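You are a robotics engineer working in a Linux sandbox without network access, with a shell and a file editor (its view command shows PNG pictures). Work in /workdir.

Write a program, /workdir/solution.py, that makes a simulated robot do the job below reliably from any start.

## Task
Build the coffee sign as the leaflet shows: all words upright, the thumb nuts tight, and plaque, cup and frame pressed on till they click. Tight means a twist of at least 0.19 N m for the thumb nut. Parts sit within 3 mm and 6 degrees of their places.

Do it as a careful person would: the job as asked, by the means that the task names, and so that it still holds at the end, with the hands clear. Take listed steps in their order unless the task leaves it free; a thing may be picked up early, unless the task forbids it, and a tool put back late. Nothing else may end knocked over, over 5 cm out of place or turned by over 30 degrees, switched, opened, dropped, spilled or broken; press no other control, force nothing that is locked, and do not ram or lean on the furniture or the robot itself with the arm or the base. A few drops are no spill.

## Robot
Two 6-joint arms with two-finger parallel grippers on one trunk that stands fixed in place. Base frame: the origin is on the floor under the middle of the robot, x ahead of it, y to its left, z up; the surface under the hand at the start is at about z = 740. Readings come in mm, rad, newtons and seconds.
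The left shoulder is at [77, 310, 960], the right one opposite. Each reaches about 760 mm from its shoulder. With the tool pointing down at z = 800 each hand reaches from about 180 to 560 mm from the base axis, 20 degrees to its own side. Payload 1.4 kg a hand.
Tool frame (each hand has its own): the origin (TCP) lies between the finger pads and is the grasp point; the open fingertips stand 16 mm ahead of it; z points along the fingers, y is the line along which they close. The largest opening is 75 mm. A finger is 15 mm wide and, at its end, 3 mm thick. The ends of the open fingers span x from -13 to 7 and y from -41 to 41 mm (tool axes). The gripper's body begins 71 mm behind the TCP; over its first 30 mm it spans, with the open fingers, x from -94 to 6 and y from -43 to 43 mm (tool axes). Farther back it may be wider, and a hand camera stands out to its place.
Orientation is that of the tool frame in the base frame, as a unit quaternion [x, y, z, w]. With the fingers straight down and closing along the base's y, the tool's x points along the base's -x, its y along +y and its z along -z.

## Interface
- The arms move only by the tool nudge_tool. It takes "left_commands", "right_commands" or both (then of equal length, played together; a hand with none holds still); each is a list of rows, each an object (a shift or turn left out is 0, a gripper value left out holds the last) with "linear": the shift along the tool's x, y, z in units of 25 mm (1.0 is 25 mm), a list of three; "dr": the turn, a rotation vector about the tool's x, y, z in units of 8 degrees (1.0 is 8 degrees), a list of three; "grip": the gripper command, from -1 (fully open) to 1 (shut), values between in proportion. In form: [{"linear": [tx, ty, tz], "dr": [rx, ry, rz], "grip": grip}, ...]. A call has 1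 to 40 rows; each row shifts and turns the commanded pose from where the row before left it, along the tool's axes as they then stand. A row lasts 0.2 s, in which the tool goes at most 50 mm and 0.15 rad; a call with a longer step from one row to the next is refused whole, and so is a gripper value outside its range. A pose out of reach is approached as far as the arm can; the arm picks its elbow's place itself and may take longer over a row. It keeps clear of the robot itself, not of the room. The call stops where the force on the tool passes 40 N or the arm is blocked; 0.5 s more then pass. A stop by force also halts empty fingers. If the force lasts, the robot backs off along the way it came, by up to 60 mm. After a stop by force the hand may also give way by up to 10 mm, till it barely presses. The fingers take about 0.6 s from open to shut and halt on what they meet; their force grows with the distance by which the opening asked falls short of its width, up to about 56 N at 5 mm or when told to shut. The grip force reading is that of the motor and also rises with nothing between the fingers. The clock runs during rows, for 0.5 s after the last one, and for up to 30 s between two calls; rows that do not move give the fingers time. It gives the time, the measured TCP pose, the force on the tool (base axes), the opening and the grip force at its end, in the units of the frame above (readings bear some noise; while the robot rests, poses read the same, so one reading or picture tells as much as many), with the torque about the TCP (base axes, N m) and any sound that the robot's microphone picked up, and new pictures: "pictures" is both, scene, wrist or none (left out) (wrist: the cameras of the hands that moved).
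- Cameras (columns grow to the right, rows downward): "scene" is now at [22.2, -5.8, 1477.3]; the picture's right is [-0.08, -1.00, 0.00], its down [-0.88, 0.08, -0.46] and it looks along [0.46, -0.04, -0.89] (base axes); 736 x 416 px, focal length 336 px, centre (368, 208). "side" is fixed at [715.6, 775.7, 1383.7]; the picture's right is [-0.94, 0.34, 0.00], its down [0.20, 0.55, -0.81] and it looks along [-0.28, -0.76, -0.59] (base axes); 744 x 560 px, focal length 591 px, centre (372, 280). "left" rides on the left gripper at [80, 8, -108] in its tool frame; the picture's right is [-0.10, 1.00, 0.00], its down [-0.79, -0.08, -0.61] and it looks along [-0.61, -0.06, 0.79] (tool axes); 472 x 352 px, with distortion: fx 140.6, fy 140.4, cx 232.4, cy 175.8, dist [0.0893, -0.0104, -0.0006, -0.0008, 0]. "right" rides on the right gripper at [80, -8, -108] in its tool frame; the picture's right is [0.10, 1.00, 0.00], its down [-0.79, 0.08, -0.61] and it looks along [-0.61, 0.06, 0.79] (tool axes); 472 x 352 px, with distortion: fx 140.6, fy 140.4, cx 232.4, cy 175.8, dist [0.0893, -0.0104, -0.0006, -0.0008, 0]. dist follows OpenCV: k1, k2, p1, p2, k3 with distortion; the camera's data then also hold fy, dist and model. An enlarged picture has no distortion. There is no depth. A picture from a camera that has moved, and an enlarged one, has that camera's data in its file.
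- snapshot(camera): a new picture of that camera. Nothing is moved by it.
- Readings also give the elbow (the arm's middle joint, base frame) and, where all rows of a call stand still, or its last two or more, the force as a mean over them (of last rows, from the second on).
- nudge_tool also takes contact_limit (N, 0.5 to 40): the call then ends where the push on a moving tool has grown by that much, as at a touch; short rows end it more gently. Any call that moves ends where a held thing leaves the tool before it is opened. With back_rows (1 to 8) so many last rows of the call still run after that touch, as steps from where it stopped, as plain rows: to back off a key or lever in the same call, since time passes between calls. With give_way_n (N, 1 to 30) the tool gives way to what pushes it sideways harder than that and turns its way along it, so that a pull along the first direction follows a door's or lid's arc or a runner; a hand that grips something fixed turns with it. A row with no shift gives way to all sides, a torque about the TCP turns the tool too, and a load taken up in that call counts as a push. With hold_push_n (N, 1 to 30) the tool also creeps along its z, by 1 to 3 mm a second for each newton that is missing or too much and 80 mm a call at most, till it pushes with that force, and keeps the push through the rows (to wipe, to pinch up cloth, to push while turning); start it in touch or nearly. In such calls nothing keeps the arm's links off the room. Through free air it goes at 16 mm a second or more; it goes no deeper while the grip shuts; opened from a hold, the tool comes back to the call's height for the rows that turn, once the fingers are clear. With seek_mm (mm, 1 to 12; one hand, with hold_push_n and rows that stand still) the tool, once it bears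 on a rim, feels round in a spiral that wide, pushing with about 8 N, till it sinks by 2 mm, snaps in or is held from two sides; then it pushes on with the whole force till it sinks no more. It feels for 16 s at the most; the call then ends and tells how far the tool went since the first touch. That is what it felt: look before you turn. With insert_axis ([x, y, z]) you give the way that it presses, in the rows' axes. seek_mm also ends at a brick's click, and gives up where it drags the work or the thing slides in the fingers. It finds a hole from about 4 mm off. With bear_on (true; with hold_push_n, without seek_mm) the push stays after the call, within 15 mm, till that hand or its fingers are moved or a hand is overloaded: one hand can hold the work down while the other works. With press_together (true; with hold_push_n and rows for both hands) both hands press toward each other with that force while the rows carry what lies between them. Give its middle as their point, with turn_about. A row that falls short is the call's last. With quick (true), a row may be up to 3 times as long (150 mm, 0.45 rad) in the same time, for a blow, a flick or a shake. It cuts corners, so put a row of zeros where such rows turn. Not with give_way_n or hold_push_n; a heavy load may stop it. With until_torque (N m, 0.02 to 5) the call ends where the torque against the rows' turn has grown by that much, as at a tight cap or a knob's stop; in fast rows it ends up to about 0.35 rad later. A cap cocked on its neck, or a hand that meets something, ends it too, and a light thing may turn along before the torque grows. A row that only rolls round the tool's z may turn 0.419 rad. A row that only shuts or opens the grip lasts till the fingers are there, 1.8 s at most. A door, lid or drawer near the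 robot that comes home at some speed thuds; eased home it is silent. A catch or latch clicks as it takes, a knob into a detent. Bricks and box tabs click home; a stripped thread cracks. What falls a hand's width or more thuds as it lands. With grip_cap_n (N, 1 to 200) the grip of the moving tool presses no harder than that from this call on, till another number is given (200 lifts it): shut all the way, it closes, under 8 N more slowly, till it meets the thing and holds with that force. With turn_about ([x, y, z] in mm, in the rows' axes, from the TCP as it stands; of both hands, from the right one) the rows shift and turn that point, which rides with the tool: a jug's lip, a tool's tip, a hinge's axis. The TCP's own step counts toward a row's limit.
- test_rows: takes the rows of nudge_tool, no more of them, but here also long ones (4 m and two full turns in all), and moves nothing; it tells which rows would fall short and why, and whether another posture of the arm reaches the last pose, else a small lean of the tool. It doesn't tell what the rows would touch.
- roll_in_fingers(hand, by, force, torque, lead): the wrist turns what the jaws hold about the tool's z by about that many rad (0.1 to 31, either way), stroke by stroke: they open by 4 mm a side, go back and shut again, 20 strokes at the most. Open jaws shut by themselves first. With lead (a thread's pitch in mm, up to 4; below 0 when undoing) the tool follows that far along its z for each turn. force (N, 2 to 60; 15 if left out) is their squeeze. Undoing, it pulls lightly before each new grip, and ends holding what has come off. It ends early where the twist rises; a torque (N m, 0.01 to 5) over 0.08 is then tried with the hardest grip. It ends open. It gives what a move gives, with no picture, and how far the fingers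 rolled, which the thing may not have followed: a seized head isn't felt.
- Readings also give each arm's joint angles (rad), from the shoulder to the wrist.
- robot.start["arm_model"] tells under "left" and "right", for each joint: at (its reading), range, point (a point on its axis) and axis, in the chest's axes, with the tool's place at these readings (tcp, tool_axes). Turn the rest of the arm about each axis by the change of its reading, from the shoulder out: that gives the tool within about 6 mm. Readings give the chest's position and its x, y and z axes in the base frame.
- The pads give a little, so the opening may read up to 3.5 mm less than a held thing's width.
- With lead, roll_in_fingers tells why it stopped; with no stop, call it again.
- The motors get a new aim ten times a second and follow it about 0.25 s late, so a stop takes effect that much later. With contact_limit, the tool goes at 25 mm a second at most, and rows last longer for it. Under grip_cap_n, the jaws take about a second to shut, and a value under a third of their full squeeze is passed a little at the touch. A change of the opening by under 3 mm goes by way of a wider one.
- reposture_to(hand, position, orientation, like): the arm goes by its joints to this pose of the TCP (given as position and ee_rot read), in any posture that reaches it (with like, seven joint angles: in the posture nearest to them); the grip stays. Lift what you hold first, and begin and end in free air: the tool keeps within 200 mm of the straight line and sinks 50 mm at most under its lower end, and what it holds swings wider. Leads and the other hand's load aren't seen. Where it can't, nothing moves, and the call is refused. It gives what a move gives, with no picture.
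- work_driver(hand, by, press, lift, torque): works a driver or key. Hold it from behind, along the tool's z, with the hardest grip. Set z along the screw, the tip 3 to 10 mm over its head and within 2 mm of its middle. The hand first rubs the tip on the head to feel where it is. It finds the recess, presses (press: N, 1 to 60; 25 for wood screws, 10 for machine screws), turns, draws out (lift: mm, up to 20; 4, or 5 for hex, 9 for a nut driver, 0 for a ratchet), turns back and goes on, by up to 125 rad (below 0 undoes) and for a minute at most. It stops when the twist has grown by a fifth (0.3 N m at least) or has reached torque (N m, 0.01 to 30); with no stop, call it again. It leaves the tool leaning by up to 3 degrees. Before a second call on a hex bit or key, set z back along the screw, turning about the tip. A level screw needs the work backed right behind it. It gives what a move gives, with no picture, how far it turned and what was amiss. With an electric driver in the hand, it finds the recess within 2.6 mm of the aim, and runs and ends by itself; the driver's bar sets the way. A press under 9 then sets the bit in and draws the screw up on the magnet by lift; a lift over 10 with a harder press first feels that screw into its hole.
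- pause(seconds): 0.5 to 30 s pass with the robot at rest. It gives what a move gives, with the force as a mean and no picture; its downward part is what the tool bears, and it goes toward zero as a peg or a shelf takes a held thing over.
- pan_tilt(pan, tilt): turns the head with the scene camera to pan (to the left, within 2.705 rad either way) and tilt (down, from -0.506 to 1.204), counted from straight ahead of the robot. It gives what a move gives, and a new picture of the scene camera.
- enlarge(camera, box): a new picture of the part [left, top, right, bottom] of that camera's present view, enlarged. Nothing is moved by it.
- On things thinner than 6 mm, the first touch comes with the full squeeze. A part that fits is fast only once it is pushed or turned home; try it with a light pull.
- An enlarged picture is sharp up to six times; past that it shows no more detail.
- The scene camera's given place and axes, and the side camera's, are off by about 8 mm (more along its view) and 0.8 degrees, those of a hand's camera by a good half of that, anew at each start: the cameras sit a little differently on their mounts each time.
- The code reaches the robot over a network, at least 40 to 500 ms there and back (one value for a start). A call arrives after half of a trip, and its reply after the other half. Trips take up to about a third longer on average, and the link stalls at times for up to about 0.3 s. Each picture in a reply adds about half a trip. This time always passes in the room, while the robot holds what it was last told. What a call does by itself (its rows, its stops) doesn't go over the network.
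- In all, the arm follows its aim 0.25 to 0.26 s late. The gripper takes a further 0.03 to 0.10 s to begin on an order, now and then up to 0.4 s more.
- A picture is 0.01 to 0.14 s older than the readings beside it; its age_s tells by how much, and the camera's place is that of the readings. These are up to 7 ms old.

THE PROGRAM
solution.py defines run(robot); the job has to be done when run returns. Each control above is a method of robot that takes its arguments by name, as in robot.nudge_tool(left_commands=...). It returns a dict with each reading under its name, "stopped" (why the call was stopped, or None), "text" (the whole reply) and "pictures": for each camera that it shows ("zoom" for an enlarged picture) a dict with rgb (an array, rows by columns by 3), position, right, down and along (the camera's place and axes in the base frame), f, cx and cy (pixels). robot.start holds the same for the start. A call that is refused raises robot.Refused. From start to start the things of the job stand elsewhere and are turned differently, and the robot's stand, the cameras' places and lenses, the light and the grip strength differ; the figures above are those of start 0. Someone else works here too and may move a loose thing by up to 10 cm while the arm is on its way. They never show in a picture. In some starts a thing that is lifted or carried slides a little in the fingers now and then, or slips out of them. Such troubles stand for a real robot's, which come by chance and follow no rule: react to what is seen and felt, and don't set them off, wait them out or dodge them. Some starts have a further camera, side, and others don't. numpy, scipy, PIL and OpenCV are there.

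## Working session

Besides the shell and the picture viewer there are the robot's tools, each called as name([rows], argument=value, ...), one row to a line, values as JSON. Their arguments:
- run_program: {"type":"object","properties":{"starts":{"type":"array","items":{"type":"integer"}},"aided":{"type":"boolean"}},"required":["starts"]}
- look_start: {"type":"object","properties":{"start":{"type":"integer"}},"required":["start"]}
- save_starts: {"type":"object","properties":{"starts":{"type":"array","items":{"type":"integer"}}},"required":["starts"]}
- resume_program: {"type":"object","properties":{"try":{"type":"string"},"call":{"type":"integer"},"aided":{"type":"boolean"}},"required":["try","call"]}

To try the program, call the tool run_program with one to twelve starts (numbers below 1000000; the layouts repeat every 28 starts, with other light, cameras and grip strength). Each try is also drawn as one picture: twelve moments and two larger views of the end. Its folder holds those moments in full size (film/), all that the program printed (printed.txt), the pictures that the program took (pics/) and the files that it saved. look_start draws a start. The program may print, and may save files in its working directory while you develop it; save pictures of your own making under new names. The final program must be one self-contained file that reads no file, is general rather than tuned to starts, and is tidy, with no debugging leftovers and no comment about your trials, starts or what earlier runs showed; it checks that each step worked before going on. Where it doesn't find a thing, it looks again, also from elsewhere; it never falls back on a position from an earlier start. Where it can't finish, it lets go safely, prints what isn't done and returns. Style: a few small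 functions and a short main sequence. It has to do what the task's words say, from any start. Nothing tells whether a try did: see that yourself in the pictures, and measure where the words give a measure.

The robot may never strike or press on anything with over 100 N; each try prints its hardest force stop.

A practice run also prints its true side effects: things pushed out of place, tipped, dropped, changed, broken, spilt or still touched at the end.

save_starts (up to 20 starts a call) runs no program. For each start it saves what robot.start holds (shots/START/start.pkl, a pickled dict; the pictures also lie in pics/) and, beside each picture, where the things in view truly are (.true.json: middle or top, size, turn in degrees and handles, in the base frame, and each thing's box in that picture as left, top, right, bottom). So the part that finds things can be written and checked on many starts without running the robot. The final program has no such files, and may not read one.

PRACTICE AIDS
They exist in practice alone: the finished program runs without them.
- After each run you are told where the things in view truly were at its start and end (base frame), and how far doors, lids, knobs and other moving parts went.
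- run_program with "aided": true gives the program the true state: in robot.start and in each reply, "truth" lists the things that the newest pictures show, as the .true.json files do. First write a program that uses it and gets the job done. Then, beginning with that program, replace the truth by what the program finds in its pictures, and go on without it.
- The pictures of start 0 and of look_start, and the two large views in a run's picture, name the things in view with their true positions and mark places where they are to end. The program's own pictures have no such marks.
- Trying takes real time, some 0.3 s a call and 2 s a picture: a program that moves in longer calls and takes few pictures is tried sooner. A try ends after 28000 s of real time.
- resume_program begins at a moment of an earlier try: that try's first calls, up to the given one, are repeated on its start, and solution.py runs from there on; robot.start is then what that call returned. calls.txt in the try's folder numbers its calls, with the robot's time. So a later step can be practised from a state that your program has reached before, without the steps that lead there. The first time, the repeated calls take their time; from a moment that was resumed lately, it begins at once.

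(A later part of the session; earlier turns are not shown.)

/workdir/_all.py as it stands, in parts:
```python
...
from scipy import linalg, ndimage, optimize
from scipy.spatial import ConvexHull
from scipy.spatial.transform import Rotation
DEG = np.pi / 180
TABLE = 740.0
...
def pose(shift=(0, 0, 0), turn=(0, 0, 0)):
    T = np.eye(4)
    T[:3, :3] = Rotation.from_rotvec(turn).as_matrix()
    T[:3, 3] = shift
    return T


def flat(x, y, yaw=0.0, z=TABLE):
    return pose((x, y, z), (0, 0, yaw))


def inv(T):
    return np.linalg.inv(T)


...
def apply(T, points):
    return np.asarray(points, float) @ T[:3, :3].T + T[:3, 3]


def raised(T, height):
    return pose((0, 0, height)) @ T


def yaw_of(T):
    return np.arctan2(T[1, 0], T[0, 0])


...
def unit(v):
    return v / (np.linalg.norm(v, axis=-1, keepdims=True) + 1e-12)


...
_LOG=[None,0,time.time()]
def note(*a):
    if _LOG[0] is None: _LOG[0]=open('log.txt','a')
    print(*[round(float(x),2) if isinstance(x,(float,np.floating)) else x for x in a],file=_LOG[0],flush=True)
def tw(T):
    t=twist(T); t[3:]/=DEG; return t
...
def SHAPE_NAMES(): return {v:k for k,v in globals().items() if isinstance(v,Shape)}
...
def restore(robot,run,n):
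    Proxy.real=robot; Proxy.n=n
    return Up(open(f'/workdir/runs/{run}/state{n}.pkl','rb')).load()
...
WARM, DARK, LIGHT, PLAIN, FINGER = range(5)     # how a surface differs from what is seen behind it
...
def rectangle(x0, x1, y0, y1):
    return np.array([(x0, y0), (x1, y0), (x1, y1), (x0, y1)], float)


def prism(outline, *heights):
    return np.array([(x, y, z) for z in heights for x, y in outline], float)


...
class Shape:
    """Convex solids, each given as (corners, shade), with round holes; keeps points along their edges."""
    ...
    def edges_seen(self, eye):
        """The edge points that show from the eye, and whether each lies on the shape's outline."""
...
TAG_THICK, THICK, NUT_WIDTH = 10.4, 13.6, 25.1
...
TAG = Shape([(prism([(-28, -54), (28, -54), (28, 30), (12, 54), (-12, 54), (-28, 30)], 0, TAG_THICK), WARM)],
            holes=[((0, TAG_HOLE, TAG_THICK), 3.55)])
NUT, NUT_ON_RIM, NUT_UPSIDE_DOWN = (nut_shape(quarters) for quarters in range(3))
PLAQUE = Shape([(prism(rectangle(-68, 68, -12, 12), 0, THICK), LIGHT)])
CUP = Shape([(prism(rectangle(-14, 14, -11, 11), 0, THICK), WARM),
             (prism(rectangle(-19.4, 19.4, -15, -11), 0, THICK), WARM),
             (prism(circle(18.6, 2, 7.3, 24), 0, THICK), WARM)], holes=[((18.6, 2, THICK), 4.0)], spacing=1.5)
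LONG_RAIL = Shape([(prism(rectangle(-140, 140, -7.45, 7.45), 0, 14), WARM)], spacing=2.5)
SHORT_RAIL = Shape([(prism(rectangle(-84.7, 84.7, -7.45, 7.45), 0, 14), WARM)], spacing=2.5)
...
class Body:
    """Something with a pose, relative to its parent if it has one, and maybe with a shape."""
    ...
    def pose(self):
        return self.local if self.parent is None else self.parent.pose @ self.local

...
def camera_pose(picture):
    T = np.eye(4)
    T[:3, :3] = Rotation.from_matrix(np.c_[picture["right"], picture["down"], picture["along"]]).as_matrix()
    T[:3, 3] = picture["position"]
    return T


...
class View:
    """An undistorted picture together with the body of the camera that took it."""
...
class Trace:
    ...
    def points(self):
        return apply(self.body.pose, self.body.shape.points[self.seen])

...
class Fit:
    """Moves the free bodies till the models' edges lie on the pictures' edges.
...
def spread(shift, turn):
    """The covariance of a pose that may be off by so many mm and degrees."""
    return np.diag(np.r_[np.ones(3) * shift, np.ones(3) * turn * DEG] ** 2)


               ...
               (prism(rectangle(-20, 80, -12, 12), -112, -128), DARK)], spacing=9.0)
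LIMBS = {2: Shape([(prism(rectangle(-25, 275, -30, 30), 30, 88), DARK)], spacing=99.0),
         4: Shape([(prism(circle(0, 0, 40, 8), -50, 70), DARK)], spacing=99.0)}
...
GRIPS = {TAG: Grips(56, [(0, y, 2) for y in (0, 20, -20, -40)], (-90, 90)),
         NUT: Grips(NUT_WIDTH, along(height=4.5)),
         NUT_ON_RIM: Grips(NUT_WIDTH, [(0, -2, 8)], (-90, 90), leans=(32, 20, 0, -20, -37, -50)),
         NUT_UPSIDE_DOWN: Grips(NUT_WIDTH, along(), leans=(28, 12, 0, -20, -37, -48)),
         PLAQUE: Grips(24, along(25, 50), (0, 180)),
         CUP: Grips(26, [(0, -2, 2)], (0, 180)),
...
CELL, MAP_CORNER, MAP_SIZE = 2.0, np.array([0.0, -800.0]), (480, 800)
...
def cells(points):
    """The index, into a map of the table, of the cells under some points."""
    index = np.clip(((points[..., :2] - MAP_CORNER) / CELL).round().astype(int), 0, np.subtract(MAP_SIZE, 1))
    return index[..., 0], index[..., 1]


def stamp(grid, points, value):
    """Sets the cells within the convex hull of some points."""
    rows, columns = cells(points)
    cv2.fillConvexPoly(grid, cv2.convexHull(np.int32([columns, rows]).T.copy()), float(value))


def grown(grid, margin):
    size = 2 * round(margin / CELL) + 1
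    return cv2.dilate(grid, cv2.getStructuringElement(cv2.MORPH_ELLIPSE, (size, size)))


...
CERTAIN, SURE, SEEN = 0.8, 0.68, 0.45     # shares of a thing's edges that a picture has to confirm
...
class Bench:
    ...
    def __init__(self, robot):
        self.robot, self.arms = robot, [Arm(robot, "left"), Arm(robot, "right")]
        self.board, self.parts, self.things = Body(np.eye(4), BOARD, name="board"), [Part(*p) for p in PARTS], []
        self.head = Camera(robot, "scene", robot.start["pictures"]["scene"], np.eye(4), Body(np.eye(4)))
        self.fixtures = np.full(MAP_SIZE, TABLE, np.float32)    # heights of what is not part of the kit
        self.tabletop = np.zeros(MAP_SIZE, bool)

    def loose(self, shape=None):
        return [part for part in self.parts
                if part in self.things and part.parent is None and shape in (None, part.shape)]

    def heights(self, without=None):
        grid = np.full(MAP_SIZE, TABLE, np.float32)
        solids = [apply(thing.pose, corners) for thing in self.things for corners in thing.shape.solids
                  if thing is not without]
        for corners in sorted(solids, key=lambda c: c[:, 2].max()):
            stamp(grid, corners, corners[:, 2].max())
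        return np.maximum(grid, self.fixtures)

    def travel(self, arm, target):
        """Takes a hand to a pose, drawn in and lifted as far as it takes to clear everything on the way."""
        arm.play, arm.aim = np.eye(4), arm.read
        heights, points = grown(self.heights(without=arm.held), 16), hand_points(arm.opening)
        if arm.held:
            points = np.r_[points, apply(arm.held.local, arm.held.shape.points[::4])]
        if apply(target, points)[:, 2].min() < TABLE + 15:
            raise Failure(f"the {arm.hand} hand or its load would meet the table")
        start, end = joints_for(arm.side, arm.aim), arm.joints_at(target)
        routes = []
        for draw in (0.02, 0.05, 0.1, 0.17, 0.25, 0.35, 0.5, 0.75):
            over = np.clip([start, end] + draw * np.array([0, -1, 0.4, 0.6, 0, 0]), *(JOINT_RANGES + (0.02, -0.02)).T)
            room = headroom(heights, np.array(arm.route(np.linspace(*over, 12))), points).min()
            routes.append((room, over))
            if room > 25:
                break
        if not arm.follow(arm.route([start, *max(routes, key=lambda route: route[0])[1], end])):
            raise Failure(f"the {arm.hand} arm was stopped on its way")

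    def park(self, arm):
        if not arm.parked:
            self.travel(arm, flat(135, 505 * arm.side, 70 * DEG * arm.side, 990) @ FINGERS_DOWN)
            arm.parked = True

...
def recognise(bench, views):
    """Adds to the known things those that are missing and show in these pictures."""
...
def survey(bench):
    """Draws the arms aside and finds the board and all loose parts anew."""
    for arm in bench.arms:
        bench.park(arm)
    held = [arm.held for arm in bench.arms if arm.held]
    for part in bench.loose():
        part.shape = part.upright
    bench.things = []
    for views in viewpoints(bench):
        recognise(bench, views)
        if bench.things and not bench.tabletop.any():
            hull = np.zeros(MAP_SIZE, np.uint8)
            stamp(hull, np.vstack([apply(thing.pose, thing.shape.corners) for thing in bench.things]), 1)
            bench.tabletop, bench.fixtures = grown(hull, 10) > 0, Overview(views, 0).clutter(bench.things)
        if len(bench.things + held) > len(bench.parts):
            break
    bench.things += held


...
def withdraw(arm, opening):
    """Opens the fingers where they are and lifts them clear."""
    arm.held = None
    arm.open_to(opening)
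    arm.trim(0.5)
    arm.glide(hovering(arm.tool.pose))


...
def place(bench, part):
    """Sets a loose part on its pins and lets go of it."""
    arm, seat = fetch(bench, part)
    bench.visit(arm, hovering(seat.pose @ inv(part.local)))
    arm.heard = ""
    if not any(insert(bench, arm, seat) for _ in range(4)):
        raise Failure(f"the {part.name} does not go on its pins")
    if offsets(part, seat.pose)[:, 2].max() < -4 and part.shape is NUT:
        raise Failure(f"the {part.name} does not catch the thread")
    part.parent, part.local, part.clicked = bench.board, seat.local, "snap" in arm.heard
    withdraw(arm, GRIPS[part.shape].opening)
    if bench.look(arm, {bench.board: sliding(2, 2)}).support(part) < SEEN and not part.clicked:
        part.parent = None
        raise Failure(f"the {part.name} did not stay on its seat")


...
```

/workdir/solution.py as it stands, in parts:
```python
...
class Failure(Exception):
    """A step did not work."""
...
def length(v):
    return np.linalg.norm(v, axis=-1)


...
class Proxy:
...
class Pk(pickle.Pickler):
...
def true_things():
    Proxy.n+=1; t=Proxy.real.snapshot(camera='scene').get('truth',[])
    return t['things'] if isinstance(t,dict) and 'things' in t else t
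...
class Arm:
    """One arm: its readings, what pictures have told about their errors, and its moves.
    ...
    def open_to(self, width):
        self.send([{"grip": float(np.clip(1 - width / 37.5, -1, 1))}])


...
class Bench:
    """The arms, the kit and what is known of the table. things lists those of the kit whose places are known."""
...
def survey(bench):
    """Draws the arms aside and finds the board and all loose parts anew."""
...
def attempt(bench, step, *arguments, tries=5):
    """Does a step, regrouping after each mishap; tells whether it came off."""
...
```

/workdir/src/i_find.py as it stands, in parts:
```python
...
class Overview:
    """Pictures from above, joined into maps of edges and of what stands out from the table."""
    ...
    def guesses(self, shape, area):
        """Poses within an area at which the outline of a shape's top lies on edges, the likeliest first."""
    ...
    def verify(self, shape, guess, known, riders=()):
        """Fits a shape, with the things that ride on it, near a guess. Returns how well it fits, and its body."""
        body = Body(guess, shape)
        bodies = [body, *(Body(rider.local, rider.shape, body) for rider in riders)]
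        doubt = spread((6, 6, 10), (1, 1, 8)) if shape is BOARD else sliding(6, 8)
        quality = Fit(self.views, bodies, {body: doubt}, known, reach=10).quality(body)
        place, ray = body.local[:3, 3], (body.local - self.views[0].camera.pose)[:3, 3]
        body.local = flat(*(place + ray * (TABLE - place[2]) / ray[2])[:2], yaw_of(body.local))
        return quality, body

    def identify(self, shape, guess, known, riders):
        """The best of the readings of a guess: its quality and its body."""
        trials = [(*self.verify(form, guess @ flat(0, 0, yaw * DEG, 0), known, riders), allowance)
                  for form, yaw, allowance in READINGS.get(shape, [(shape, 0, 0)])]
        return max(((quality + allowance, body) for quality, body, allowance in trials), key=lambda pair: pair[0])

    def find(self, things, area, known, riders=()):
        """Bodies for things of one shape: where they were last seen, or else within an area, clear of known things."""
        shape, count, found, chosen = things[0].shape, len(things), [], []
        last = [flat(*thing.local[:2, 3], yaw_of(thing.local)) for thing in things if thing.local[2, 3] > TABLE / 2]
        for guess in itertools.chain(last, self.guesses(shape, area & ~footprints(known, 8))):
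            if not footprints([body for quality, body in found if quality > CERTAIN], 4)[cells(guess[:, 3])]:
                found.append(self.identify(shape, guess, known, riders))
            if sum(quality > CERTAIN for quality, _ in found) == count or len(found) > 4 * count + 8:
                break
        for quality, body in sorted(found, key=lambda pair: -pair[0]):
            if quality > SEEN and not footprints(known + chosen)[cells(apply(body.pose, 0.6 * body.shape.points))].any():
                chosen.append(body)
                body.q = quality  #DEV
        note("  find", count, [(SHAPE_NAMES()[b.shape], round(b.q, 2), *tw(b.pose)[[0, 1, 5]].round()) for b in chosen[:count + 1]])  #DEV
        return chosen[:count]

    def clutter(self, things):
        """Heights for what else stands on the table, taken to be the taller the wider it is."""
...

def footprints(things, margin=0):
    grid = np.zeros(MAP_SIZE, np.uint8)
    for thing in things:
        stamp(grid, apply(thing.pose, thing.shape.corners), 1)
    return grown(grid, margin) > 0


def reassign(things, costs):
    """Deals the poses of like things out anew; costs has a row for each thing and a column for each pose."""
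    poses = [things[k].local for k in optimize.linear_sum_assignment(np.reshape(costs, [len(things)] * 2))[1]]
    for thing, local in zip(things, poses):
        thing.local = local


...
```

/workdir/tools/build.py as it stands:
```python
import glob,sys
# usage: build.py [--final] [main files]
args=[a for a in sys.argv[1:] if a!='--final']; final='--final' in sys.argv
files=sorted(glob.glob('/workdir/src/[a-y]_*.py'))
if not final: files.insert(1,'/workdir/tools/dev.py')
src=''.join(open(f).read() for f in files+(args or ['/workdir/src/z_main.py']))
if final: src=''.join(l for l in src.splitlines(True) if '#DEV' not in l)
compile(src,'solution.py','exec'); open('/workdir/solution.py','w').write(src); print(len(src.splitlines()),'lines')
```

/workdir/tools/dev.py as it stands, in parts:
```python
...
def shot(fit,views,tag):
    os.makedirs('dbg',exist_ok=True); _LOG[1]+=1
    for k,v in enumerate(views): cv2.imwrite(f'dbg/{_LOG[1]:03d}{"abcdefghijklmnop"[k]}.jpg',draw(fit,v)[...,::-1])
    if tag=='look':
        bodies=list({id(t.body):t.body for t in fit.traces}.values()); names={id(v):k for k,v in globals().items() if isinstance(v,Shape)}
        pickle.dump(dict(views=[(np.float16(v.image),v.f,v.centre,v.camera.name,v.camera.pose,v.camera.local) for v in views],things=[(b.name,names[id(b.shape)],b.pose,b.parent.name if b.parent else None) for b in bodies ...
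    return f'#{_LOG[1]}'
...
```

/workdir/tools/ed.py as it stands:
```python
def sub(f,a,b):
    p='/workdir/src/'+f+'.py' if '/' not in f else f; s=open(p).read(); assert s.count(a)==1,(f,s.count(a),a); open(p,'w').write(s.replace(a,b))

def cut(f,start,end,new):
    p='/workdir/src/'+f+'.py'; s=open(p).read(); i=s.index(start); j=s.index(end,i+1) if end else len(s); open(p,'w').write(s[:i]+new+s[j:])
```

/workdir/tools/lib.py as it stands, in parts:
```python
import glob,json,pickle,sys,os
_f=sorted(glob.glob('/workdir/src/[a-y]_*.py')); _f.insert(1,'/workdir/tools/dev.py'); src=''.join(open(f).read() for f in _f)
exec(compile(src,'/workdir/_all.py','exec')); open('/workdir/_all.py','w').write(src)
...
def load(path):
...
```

```bash
cd /workdir && python3 - <<'E'
exec(open('tools/ed.py').read())
# plate
sub('h_map','''def grown(grid, margin):''','''def height_map(things):
    grid = np.full(MAP_SIZE, TABLE, np.float32)
    solids = [apply(thing.pose, corners) for thing in things for corners in thing.shape.solids]
    for corners in sorted(solids, key=lambda c: c[:, 2].max()):
        stamp(grid, corners, corners[:, 2].max())
    return grid


def footprints(things, margin=0):
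    grid = np.zeros(MAP_SIZE, np.uint8)
    for thing in things:
        stamp(grid, apply(thing.pose, thing.shape.corners), 1)
    return grown(grid, margin) > 0


def resting(shape, place, heights):
    """The pose in which a shape, let down at a place, comes to rest on a map of heights."""
    under = ndimage.binary_erosion(footprints([Body(place, shape)]))
    spots = np.c_[np.argwhere(under) * CELL + MAP_CORNER - place[:2, 3], np.ones(under.sum())]
    dx, dy, z = optimize.linprog((0, 0, 1), -spots, -heights[under], bounds=[(-0.5, 0.5)] * 2 + [(TABLE, None)]).x
    return pose((*place[:2, 3], z), (dy, -dx, 0)) @ flat(0, 0, yaw_of(place), 0)


def grown(grid, margin):''')
cut('i_find','def footprints(','def reassign(','')
cut('k_bench','    def heights(self','    def travel(','''    def heights(self, without=None):
        return np.maximum(height_map([thing for thing in self.things if thing is not without]), self.fixtures)

''')
sub('k_bench','''        self.fixtures = np.full(MAP_SIZE, TABLE, np.float32)    # heights of what is not part of the kit
''','''        self.fixtures = height_map([Body(np.eye(4), PLATE)])     # heights of what is not part of the kit
''')
sub('f_kin','''LIMBS = {2:''','''PLATE = Shape([(prism(rectangle(0, 162, -420, 420), 825, 875), DARK)], spacing=99.0)     # the arms stand on it
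LIMBS = {2:''')
sub('l_survey','''            bench.tabletop, bench.fixtures = grown(hull, 10) > 0, Overview(views, 0).clutter(bench.things)
''','''            bench.tabletop = grown(hull, 10) > 0
            bench.fixtures = np.maximum(bench.fixtures, Overview(views, 0).clutter(bench.things))
''')
# click
sub('r_build','''    part.parent, part.local, part.clicked = bench.board, seat.local, "snap" in arm.heard
    withdraw(arm, GRIPS[part.shape].opening)
''','''    part.parent, part.local = bench.board, seat.local
    withdraw(arm, GRIPS[part.shape].opening)
    part.clicked = "snap" in arm.heard
''')
# perched
sub('i_find','''        place, ray = body.local[:3, 3], (body.local - self.views[0].camera.pose)[:3, 3]
        body.local = flat(*(place + ray * (TABLE - place[2]) / ray[2])[:2], yaw_of(body.local))
        return quality, body
''','''        body.local = self.at_height(body.local, TABLE)
        return quality, body

    def at_height(self, place, z):
        """A place laid flat and moved along the line of sight to a height."""
        ray = (place - self.views[0].camera.pose)[:3, 3]
        return flat(*(place[:2, 3] + ray[:2] * (z - place[2, 3]) / ray[2]), yaw_of(place), z)
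''')
sub('i_find','''    def find(self, things''','''    def perched(self, shape, known):
        """Qualities and bodies for a shape that may have fallen on the known things, and lie there aslant."""
        heights, area = height_map(known), footprints(known, 40) & ~footprints([k for k in known if k.shape is shape], -1)
        for guess in itertools.islice(Overview(self.views, THICK + 18).guesses(shape, area), 6):
            body = self.identify(shape, raised(guess, 18), [], ())[1]
            for reach in (16, 8):
                places = [self.at_height(body.local, TABLE + z) for z in range(38, 0, -3)]
                rests = [resting(body.shape, place, heights) for place in places]
                body.local = rests[np.argmin(abs(np.subtract(rests, places)[:, 2, 3]))]
                quality = Fit(self.views, [body], {body: spread((4, 4, 1), (2, 2, 5))}, known, reach).quality(body)
            note("  perched", SHAPE_NAMES()[body.shape], quality, tw(body.pose))  #DEV
            yield quality, body

    def find(self, things''')
E
grep -n "def find" -A18 src/i_find.py; cat exp/d1.py | head -30
```

```text
93:    def find(self, things, area, known, riders=()):
94-        """Bodies for things of one shape: where they were last seen, or else within an area, clear of known things."""
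95-        shape, count, found, chosen = things[0].shape, len(things), [], []
96-        last = [flat(*thing.local[:2, 3], yaw_of(thing.local)) for thing in things if thing.local[2, 3] > TABLE / 2]
97-        for guess in itertools.chain(last, self.guesses(shape, area & ~footprints(known, 8))):
98-            if not footprints([body for quality, body in found if quality > CERTAIN], 4)[cells(guess[:, 3])]:
99-                found.append(self.identify(shape, guess, known, riders))
100-            if sum(quality > CERTAIN for quality, _ in found) == count or len(found) > 4 * count + 8:
101-                break
102-        for quality, body in sorted(found, key=lambda pair: -pair[0]):
103-            if quality > SEEN and not footprints(known + chosen)[cells(apply(body.pose, 0.6 * body.shape.points))].any():
104-                chosen.append(body)
105-                body.q = quality  #DEV
106-        note("  find", count, [(SHAPE_NAMES()[b.shape], round(b.q, 2), *tw(b.pose)[[0, 1, 5]].round()) for b in chosen[:count + 1]])  #DEV
107-        return chosen[:count]
108-
109-    def clutter(self, things):
110-        """Heights for what else stands on the table, taken to be the taller the wider it is."""
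111-        busy = np.uint8((self.contrast > 0.1) & ~footprints(things, 18))
exec(open('/workdir/tools/lib.py').read())
def tiles(run):
    ps=[load(f) for f in sorted(glob.glob(f'/workdir/runs/{run}/pics/*zoom.png'))[:6]]
    head=Body(camera_pose(ps[0])); return head,[View(p,head) for p in ps]
def mosaic(views,z):
    pts=np.dstack([*(np.indices(MAP_SIZE)*CELL+MAP_CORNER[:,None,None]),np.full(MAP_SIZE,z)])
    im=np.zeros((*MAP_SIZE,3),np.float32)
    for v in views:
        px=v.project(pts); m=v.contains(px,1); im[m]=sample(cv2.GaussianBlur(v.image,(0,0),1),px)[m]
    return im
if __name__=='__main__':
    out=[]
    for s in (0,1,5,10):
        head,views=tiles(f'005_start{s}'); im=mosaic(views,TABLE+12)[70:420,50:750][::-1,::-1]
        w=warmth(im); out+=[np.uint8(im),cv2.applyColorMap(np.uint8(np.clip((w+.4)*180,0,255)),cv2.COLORMAP_TURBO)[...,::-1].copy()]
    save(out,2,'/tmp/m.png')
```

```bash
cd /workdir && python3 - <<'E'
exec(open('tools/ed.py').read())
sub('i_find','''        for quality, body in sorted(found, key=lambda pair: -pair[0]):
            if quality > SEEN and not footprints(known + chosen)[cells(apply(body.pose, 0.6 * body.shape.points))].any():
''','''        found = [(quality, body) for quality, body in found if clear_of(known, body)]
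        if last and known and sum(quality > CERTAIN for quality, _ in found) < count:
            found += [(quality - 0.12, body) for quality, body in self.perched(shape, known)]
        for quality, body in sorted(found, key=lambda pair: -pair[0]):
            if quality > SEEN and clear_of(chosen, body):
''')
sub('i_find','if k.shape is shape], -1)','if k.shape is shape])')
sub('h_map','''def resting(''','''def clear_of(things, body):
    return not footprints(things)[cells(apply(body.pose, 0.6 * body.shape.points))].any()


def resting(''')
sub('k_bench','''flat(135, 505 * arm.side, 70 * DEG * arm.side, 990)''','''flat(135, 505 * arm.side, 0 if arm.held else 70 * DEG * arm.side, 990)''')
E
cat > exp/d8.py <<'E'
# offline: false perched qualities on saved surveys
exec(open('/workdir/tools/lib.py').read())
import re,io
def surveys(run):
    fs=sorted(glob.glob(f'/workdir/runs/{run}/pics/*.png'),key=lambda f:int(os.path.basename(f).split('_')[0]))
    return [fs[k+1:k+7] for k,f in enumerate(fs) if 'scene' in f and '/000_' not in f and len(fs[k+1:k+7])==6]
for run in sys.argv[1:]:
    states=sorted(int(f.split('state')[1][:-4]) for f in glob.glob(f'/workdir/runs/{run}/state*.pkl'))
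    S=surveys(run)
    for s in [S[len(S)//2],S[-1]][:len(S)-1]:
        n=int(os.path.basename(s[0]).split('_')[0]); st=min(states,key=lambda k:abs(k-n))
        b=restore(None,run,st); ps=[load(f) for f in s]; b.head.parent.local=camera_pose(ps[0]); views=[View(p,b.head) for p in ps]
        _LOG[0]=io.StringIO(); b.things=[]; t0=time.time(); recognise(b,views); t1=time.time(); ov=Overview(views); out=[]
        for sh in (TAG,LONG_RAIL,PLAQUE,SHORT_RAIL,CUP,NUT):
            c=list(ov.perched(sh,b.things))
            if c: q,body=max(c,key=lambda p:p[0]); out.append(f"{SHAPE_NAMES()[body.shape]} {q:.2f} {tw(inv(b.board.pose)@body.pose)[:3].round().astype(int)}")
        print(run,n,sum(p.parent is b.board for p in b.parts),'perched:',[p.name for p in b.loose() if p.pose[2,3]>741],round(t1-t0),round(time.time()-t1),' | '.join(out),flush=True)
E
(OMP_NUM_THREADS=1 timeout 550 python3 exp/d8.py 031_start116 031_start123 031_start127 031_start108 > /tmp/a.txt 2>&1 &  OMP_NUM_THREADS=1 timeout 550 python3 exp/d8.py 031_start128 031_start131 031_start125 031_start129 >/tmp/b.txt 2>&1; wait); cat /tmp/a.txt /tmp/b.txt
```

```text
031_start116 812 6 perched: [] 7 15 sh 0.35 [50 47 39] | sh 0.51 [202  20   0] | sh 0.55 [ 41 -27  24] | sh 0.86 [155  57  14] | sh 0.42 [-11  26  24] | NUT_ON_RIM 0.69 [-8 11 24]
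031_start116 851 6 perched: [] 11 16 sh 0.30 [35 48 39] | sh 0.51 [201  20   0] | sh 0.56 [ 41 -27  24] | sh 0.86 [155  57  14] | sh 0.41 [-11  25  24] | NUT_ON_RIM 0.68 [-8 11 24]
031_start123 199 3 perched: [] 13 15 sh 0.29 [248   7  14] | sh 0.49 [348 -57  11] | sh 0.50 [-37 -27  24] | sh 0.86 [231  27  13] | sh 0.43 [-80  -2  24] | sh 0.87 [-192  146   13]
031_start123 1307 12 perched: [] 3 15 sh 0.47 [-85 -83  28] | sh 0.78 [ 1 84 27] | sh 0.62 [ 40 -69  27] | sh 0.83 [ 52 -99  28] | sh 0.40 [-91 -25  24] | NUT_ON_RIM 0.68 [15 10 24]
031_start127 916 7 perched: [] 8 15 sh 0.34 [-37  46  40] | sh 0.69 [230  92  14] | sh 0.51 [192  18  14] | sh 0.73 [284 140  13] | sh 0.40 [90  0 24] | NUT_ON_RIM 0.61 [-12  10  24]
031_start127 1070 7 perched: [] 8 15 sh 0.35 [-37  46  40] | sh 0.70 [230  92  14] | sh 0.50 [-42 -28  24] | sh 0.72 [284 140  13] | sh 0.40 [62  0 24] | NUT_ON_RIM 0.61 [-12  10  24]
031_start108 1144 11 perched: [] 6 14 sh 0.47 [ 74 -54  27] | sh 0.77 [-5 84 27] | sh 0.58 [-71 -94  29] | sh 0.84 [-54 -99  28] | sh 0.40 [-92 -26  24] | NUT_ON_RIM 0.61 [15 10 24]
031_start108 1328 12 perched: [] 2 13 sh 0.47 [ 75 -54  27] | sh 0.85 [-1 84 26] | sh 0.64 [ 39 -69  27] | sh 0.83 [-54 -99  28] | sh 0.41 [-12  12  24] | NUT_ON_RIM 0.62 [15 10 24]
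031_start128 1110 11 perched: [] 7 18 sh 0.35 [-47 -80  28] | sh 0.90 [-1 79 33] | sh 0.56 [ -72 -104   27] | sh 0.85 [-55 -99  28] | sh 0.37 [66 44 36] | NUT_ON_RIM 0.62 [-10  10  24]
031_start128 1277 12 perched: [] 4 15 sh 0.46 [ 74 -54  27] | sh 0.62 [ 0 75 35] | sh 0.54 [ 40 -70  27] | sh 0.83 [ 50 -99  28] | sh 0.34 [91  0 24] | NUT_ON_RIM 0.63 [-10  10  24]
031_start131 245 3 perched: [] 21 15 sh 0.34 [-224 -127   12] | sh 0.49 [130  97  14] | sh 0.54 [   6 -128    0] | sh 0.62 [122 164  14] | sh 0.49 [203  44  14] | sh 0.92 [-335 -102   13]
031_start131 1298 12 perched: [] 3 14 sh 0.54 [-80 -78  28] | sh 0.53 [ 4 62 39] | sh 0.70 [-122  -37   28] | sh 0.84 [-49 -98  28] | sh 0.37 [ 63 -26  24] | NUT_ON_RIM 0.61 [-84 -71  28]
031_start125 111 0 perched: [] 8 18 sh 0.40 [-257   28   11] | sh 0.93 [240  66  13] | sh 0.42 [-179 -183    0] | sh 0.96 [305  63  13] | sh 0.38 [-270   39   11] | NUT_ON_RIM 0.61 [-384  -22   10]
031_start125 1305 12 perched: [] 3 14 sh 0.40 [ 76 -57  27] | sh 0.72 [ 1 83 27] | sh 0.64 [ 42 -69  28] | sh 0.77 [ 52 -99  28] | sh 0.38 [92  0 24] | NUT_ON_RIM 0.55 [-10   9  24]
031_start129 115 0 perched: [] 10 14 sh 0.26 [264 -39  14] | sh 0.84 [242  86  13] | sh 0.44 [ 295 -127    0] | sh 0.83 [239 137  14] | sh 0.37 [-311   39   10] | sh 0.85 [288  91  14]
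031_start129 1492 12 perched: [] 3 15 sh 0.43 [ 83 -81  28] | sh 0.54 [ 11 -99  28] | sh 0.67 [124 -39  28] | sh 0.72 [ 52 -99  28] | sh 0.41 [64  0 24] | NUT_ON_RIM 0.57 [-9  9 24]
```

```bash
cd /workdir && python3 - <<'E'
exec(open('tools/ed.py').read())
cut('i_find','    def perched(','    def find(','''    def sightlines(self, things):
        """The directions in which the edges of some things are seen."""
        eye = self.views[0].camera.pose[:3, 3]
        return unit(np.vstack([apply(t.pose, t.shape.points[t.shape.edges_seen(apply(inv(t.pose), eye))[0]]) - eye
                               for t in things]))

    def perched(self, shape, known):
        """Qualities and bodies for a shape that may have fallen on the known things, and lie there aslant."""
        heights, explained = height_map(known), KDTree(self.sightlines(known))

        def is_new(body):
            return (explained.query(self.sightlines([body]))[0] > 0.003).mean() > 0.5

        guesses = (raised(guess, 18) for guess in Overview(self.views, THICK + 18).guesses(shape, footprints(known, 30)))
        for guess in itertools.islice((guess for guess in guesses if is_new(Body(guess, shape))), 6):
            body = self.identify(shape, guess, [], ())[1]
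            for reach in (16, 8):
                places = [self.at_height(body.local, TABLE + z) for z in range(38, 0, -3)]
                rests = [resting(body.shape, place, heights) for place in places]
                body.local = rests[np.argmin(abs(np.subtract(rests, places)[:, 2, 3]))]
                quality = Fit(self.views, [body], {body: spread((4, 4, 1), (2, 2, 5))}, known, reach).quality(body)
            note("  perched", SHAPE_NAMES()[body.shape], quality, is_new(body), tw(body.pose))  #DEV
            if is_new(body):
                yield quality, body

''')
sub('a_geom','import ConvexHull','import ConvexHull, KDTree')
sub('tools/dev.py','if isinstance(v,Shape)}\nclass','if isinstance(v,Shape) and k.isupper()}\nclass')
E
(OMP_NUM_THREADS=1 timeout 550 python3 exp/d8.py 031_start116 031_start123 031_start127 031_start108 > /tmp/a.txt 2>&1 &  OMP_NUM_THREADS=1 timeout 550 python3 exp/d8.py 031_start128 031_start131 031_start125 031_start129 >/tmp/b.txt 2>&1; wait); cat /tmp/a.txt /tmp/b.txt
```

```text
031_start116 812 6 perched: [] 7 14 TAG 0.46 [78 38 36] | LONG_RAIL 0.51 [202  20   0] | PLAQUE 0.33 [-36  20  24] | CUP 0.42 [-11  26  24] | NUT_ON_RIM 0.69 [-8 11 24]
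031_start116 851 6 perched: [] 6 15 TAG 0.45 [78 37 36] | LONG_RAIL 0.51 [201  20   0] | PLAQUE 0.38 [-83  25  36] | SHORT_RAIL 0.44 [279 115  11] | CUP 0.41 [-11  25  24] | NUT_ON_RIM 0.68 [-8 11 24]
031_start123 199 3 perched: [] 15 15 TAG 0.44 [-51  18  25] | LONG_RAIL 0.49 [348 -57  11] | PLAQUE 0.46 [15 30 24] | CUP 0.43 [-80  -2  24] | NUT_ON_RIM 0.70 [15 10 24]
031_start123 1307 12 perched: [] 3 13 TAG 0.44 [-51  17  25] | LONG_RAIL 0.32 [ 0 29 27] | PLAQUE 0.40 [ 19 -47  27] | SHORT_RAIL 0.34 [-96 -22  34] | CUP 0.39 [-11   0  24] | NUT_ON_RIM 0.68 [15 10 24]
031_start127 916 7 perched: [] 8 14 TAG 0.49 [ 51 -10  23] | LONG_RAIL 0.35 [-13 -42  21] | PLAQUE 0.44 [147 -48  16] | SHORT_RAIL 0.45 [279 136   8] | CUP 0.40 [90  0 24] | NUT_ON_RIM 0.61 [-12  10  24]
031_start127 1070 7 perched: [] 8 14 TAG 0.49 [ 51 -10  23] | LONG_RAIL 0.32 [-12 -42  22] | PLAQUE 0.42 [147 -48  16] | SHORT_RAIL 0.45 [451  73   7] | CUP 0.40 [62  0 24] | NUT_ON_RIM 0.62 [93  1 24]
031_start108 1144 11 perched: [] 5 13 TAG 0.40 [-51  17  25] | LONG_RAIL 0.30 [ -9 -57  28] | PLAQUE 0.35 [13  0 34] | SHORT_RAIL 0.52 [318  15   0] | CUP 0.43 [11 -6 24] | NUT_ON_RIM 0.61 [15 10 24]
031_start108 1328 12 perched: [] 2 14 TAG 0.32 [66 35 35] | LONG_RAIL 0.40 [-19 -52  28] | PLAQUE 0.36 [92 -6 34] | SHORT_RAIL 0.30 [-153  -37    0] | CUP 0.41 [-12  12  24] | NUT_ON_RIM 0.62 [15 10 24]
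031_start128 1110 11 perched: [] 7 16 TAG 0.35 [-52  18  25] | LONG_RAIL 0.31 [ -11 -113    0] | PLAQUE 0.37 [64 -7 34] | SHORT_RAIL 0.59 [295  46   0] | CUP 0.35 [-13  32  33] | NUT_ON_RIM 0.62 [-10  10  24]
031_start128 1277 12 perched: [] 3 15 TAG 0.31 [ 48 -28  26] | LONG_RAIL 0.15 [ 12 -75  28] | PLAQUE 0.38 [65 -7 34] | SHORT_RAIL 0.23 [119   0  14] | CUP 0.38 [-13  33  34] | NUT_ON_RIM 0.63 [-10  10  24]
031_start131 245 3 perched: [] 20 15 TAG 0.39 [ 3 37 33] | LONG_RAIL 0.49 [130  97  14] | PLAQUE 0.44 [161 149   0] | SHORT_RAIL 0.44 [ -58 -107    0] | CUP 0.49 [203  44  14] | NUT_ON_RIM 0.62 [-7 11 24]
031_start131 1298 12 perched: [] 3 14 TAG 0.42 [92 17 34] | LONG_RAIL 0.25 [  61 -107   25] | PLAQUE 0.36 [-64   2  35] | SHORT_RAIL 0.37 [-98  -1  26] | CUP 0.36 [-9 24 24] | NUT_ON_RIM 0.59 [-7 12 24]
031_start125 111 0 perched: [] 8 15 TAG 0.40 [-257   28   11] | LONG_RAIL 0.33 [234  12   7] | PLAQUE 0.35 [-240   11   11] | SHORT_RAIL 0.47 [298  64  11] | CUP 0.38 [-270   39   11] | NUT_ON_RIM 0.61 [-384  -22   10]
031_start125 1305 12 perched: [] 3 14 TAG 0.38 [-51  17  24] | LONG_RAIL 0.19 [-31  46  36] | PLAQUE 0.43 [-37 -33  24] | SHORT_RAIL 0.26 [102 -24  34] | CUP 0.38 [92  0 24] | NUT 0.60 [-69 -69  28]
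031_start129 115 0 perched: [] 10 14 TAG 0.26 [264 -39  14] | LONG_RAIL 0.27 [180  -4  12] | PLAQUE 0.45 [-212 -141    0] | CUP 0.35 [-202   78   10] | NUT_UPSIDE_DOWN 0.53 [-361  239   10]
031_start129 1492 12 perched: [] 2 14 TAG 0.14 [-65  41  37] | LONG_RAIL 0.24 [ 25 -56  28] | PLAQUE 0.67 [124 -39  28] | SHORT_RAIL 0.19 [ 50 -16  34] | CUP 0.41 [64  0 24] | NUT_ON_RIM 0.57 [-9  9 24]
```

```bash
cd /workdir && cat > exp/m16.py <<'E'
_rnd=np.random.default_rng(); _drop=[False]; _send=Arm.send; _travel=Bench.travel; _recognise=recognise; _fetch=fetch; _seen=set(); _last=[None]
def send(arm,rows,**o):
    if _drop[0]==2:
        _drop[0]=False; n=len(rows); k=max(0,n-1-int(_rnd.uniform(0,9))); rows=rows[:k+3]; rows[k]={**rows[k],"grip":-1.0}
        _send(arm,rows,**o); arm.aim=arm.read; arm.open_to(0); _last[0]=arm.held; note("DROP",k,n)
        raise Failure(f"test drop of {arm.held.name}")
    return _send(arm,rows,**o)
def travel(b,arm,t):
    if _drop[0] and arm.held: _drop[0]=2
    _travel(b,arm,t)
def fetch(b,part):
    r=_fetch(b,part)
    if part.name not in _seen and _rnd.random()<.8: _drop[0]=1
    _seen.add(part.name); return r
def recognise(b,views):
    p=_last[0]
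    if p:
        T=true_things(); os.makedirs('drops',exist_ok=True)
        for a in b.arms: a.reply={k:v for k,v in a.reply.items() if k!='pictures'}
        with open(f'drops/{Proxy.n}.pkl','wb') as f: Pk(f).dump((b,views,p,T))
    _recognise(b,views)
    if p:
        _last[0]=None; key={TAG:'letter',NUT:'thumb',CUP:'cup',PLAQUE:'word',LONG_RAIL:'long',SHORT_RAIL:'short'}[p.upright]
        others=[q.pose[:2,3] for q in b.things if q is not p and getattr(q,'upright',0) is p.upright]+[np.zeros(2)]
        ts=sorted([t for t in T if t['name'].startswith(key)],key=lambda t:-min(length(o-t['centre'][:2]) for o in others))
        note("DROPPED",p.name,(SHAPE_NAMES()[p.shape],p.pose[:3,3].round(),round(np.arccos(min(1,p.pose[2,2]))/DEG)) if p in b.things else None,'truth',[(t['centre'],t.get('tilt',0)) for t in ts[:1]])
Arm.send=send; Bench.travel=travel
def build(bench):
    survey(bench)
    if all(attempt(bench, Bench.calibrate, arm) for arm in reversed(bench.arms)):
        attempt(bench, draw_board_in)
        for part in bench.parts:
            part.done=attempt(bench, place, part, tries=4)
            if not part.done:
                note("GAVE UP",part.name); attempt(bench,regroup,tries=1)
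                if part.upright is TAG: break
print=lambda *a: None
E
python3 tools/build.py src/z_main.py exp/m16.py && tail -5 solution.py && python3 -c "import ast;ast.parse(open('/workdir/solution.py').read())"; grep -c "^def run" solution.py
```

```text
1707 lines
            part.done=attempt(bench, place, part, tries=4)
            if not part.done:
                note("GAVE UP",part.name); attempt(bench,regroup,tries=1)
                if part.upright is TAG: break
print=lambda *a: None
1
```

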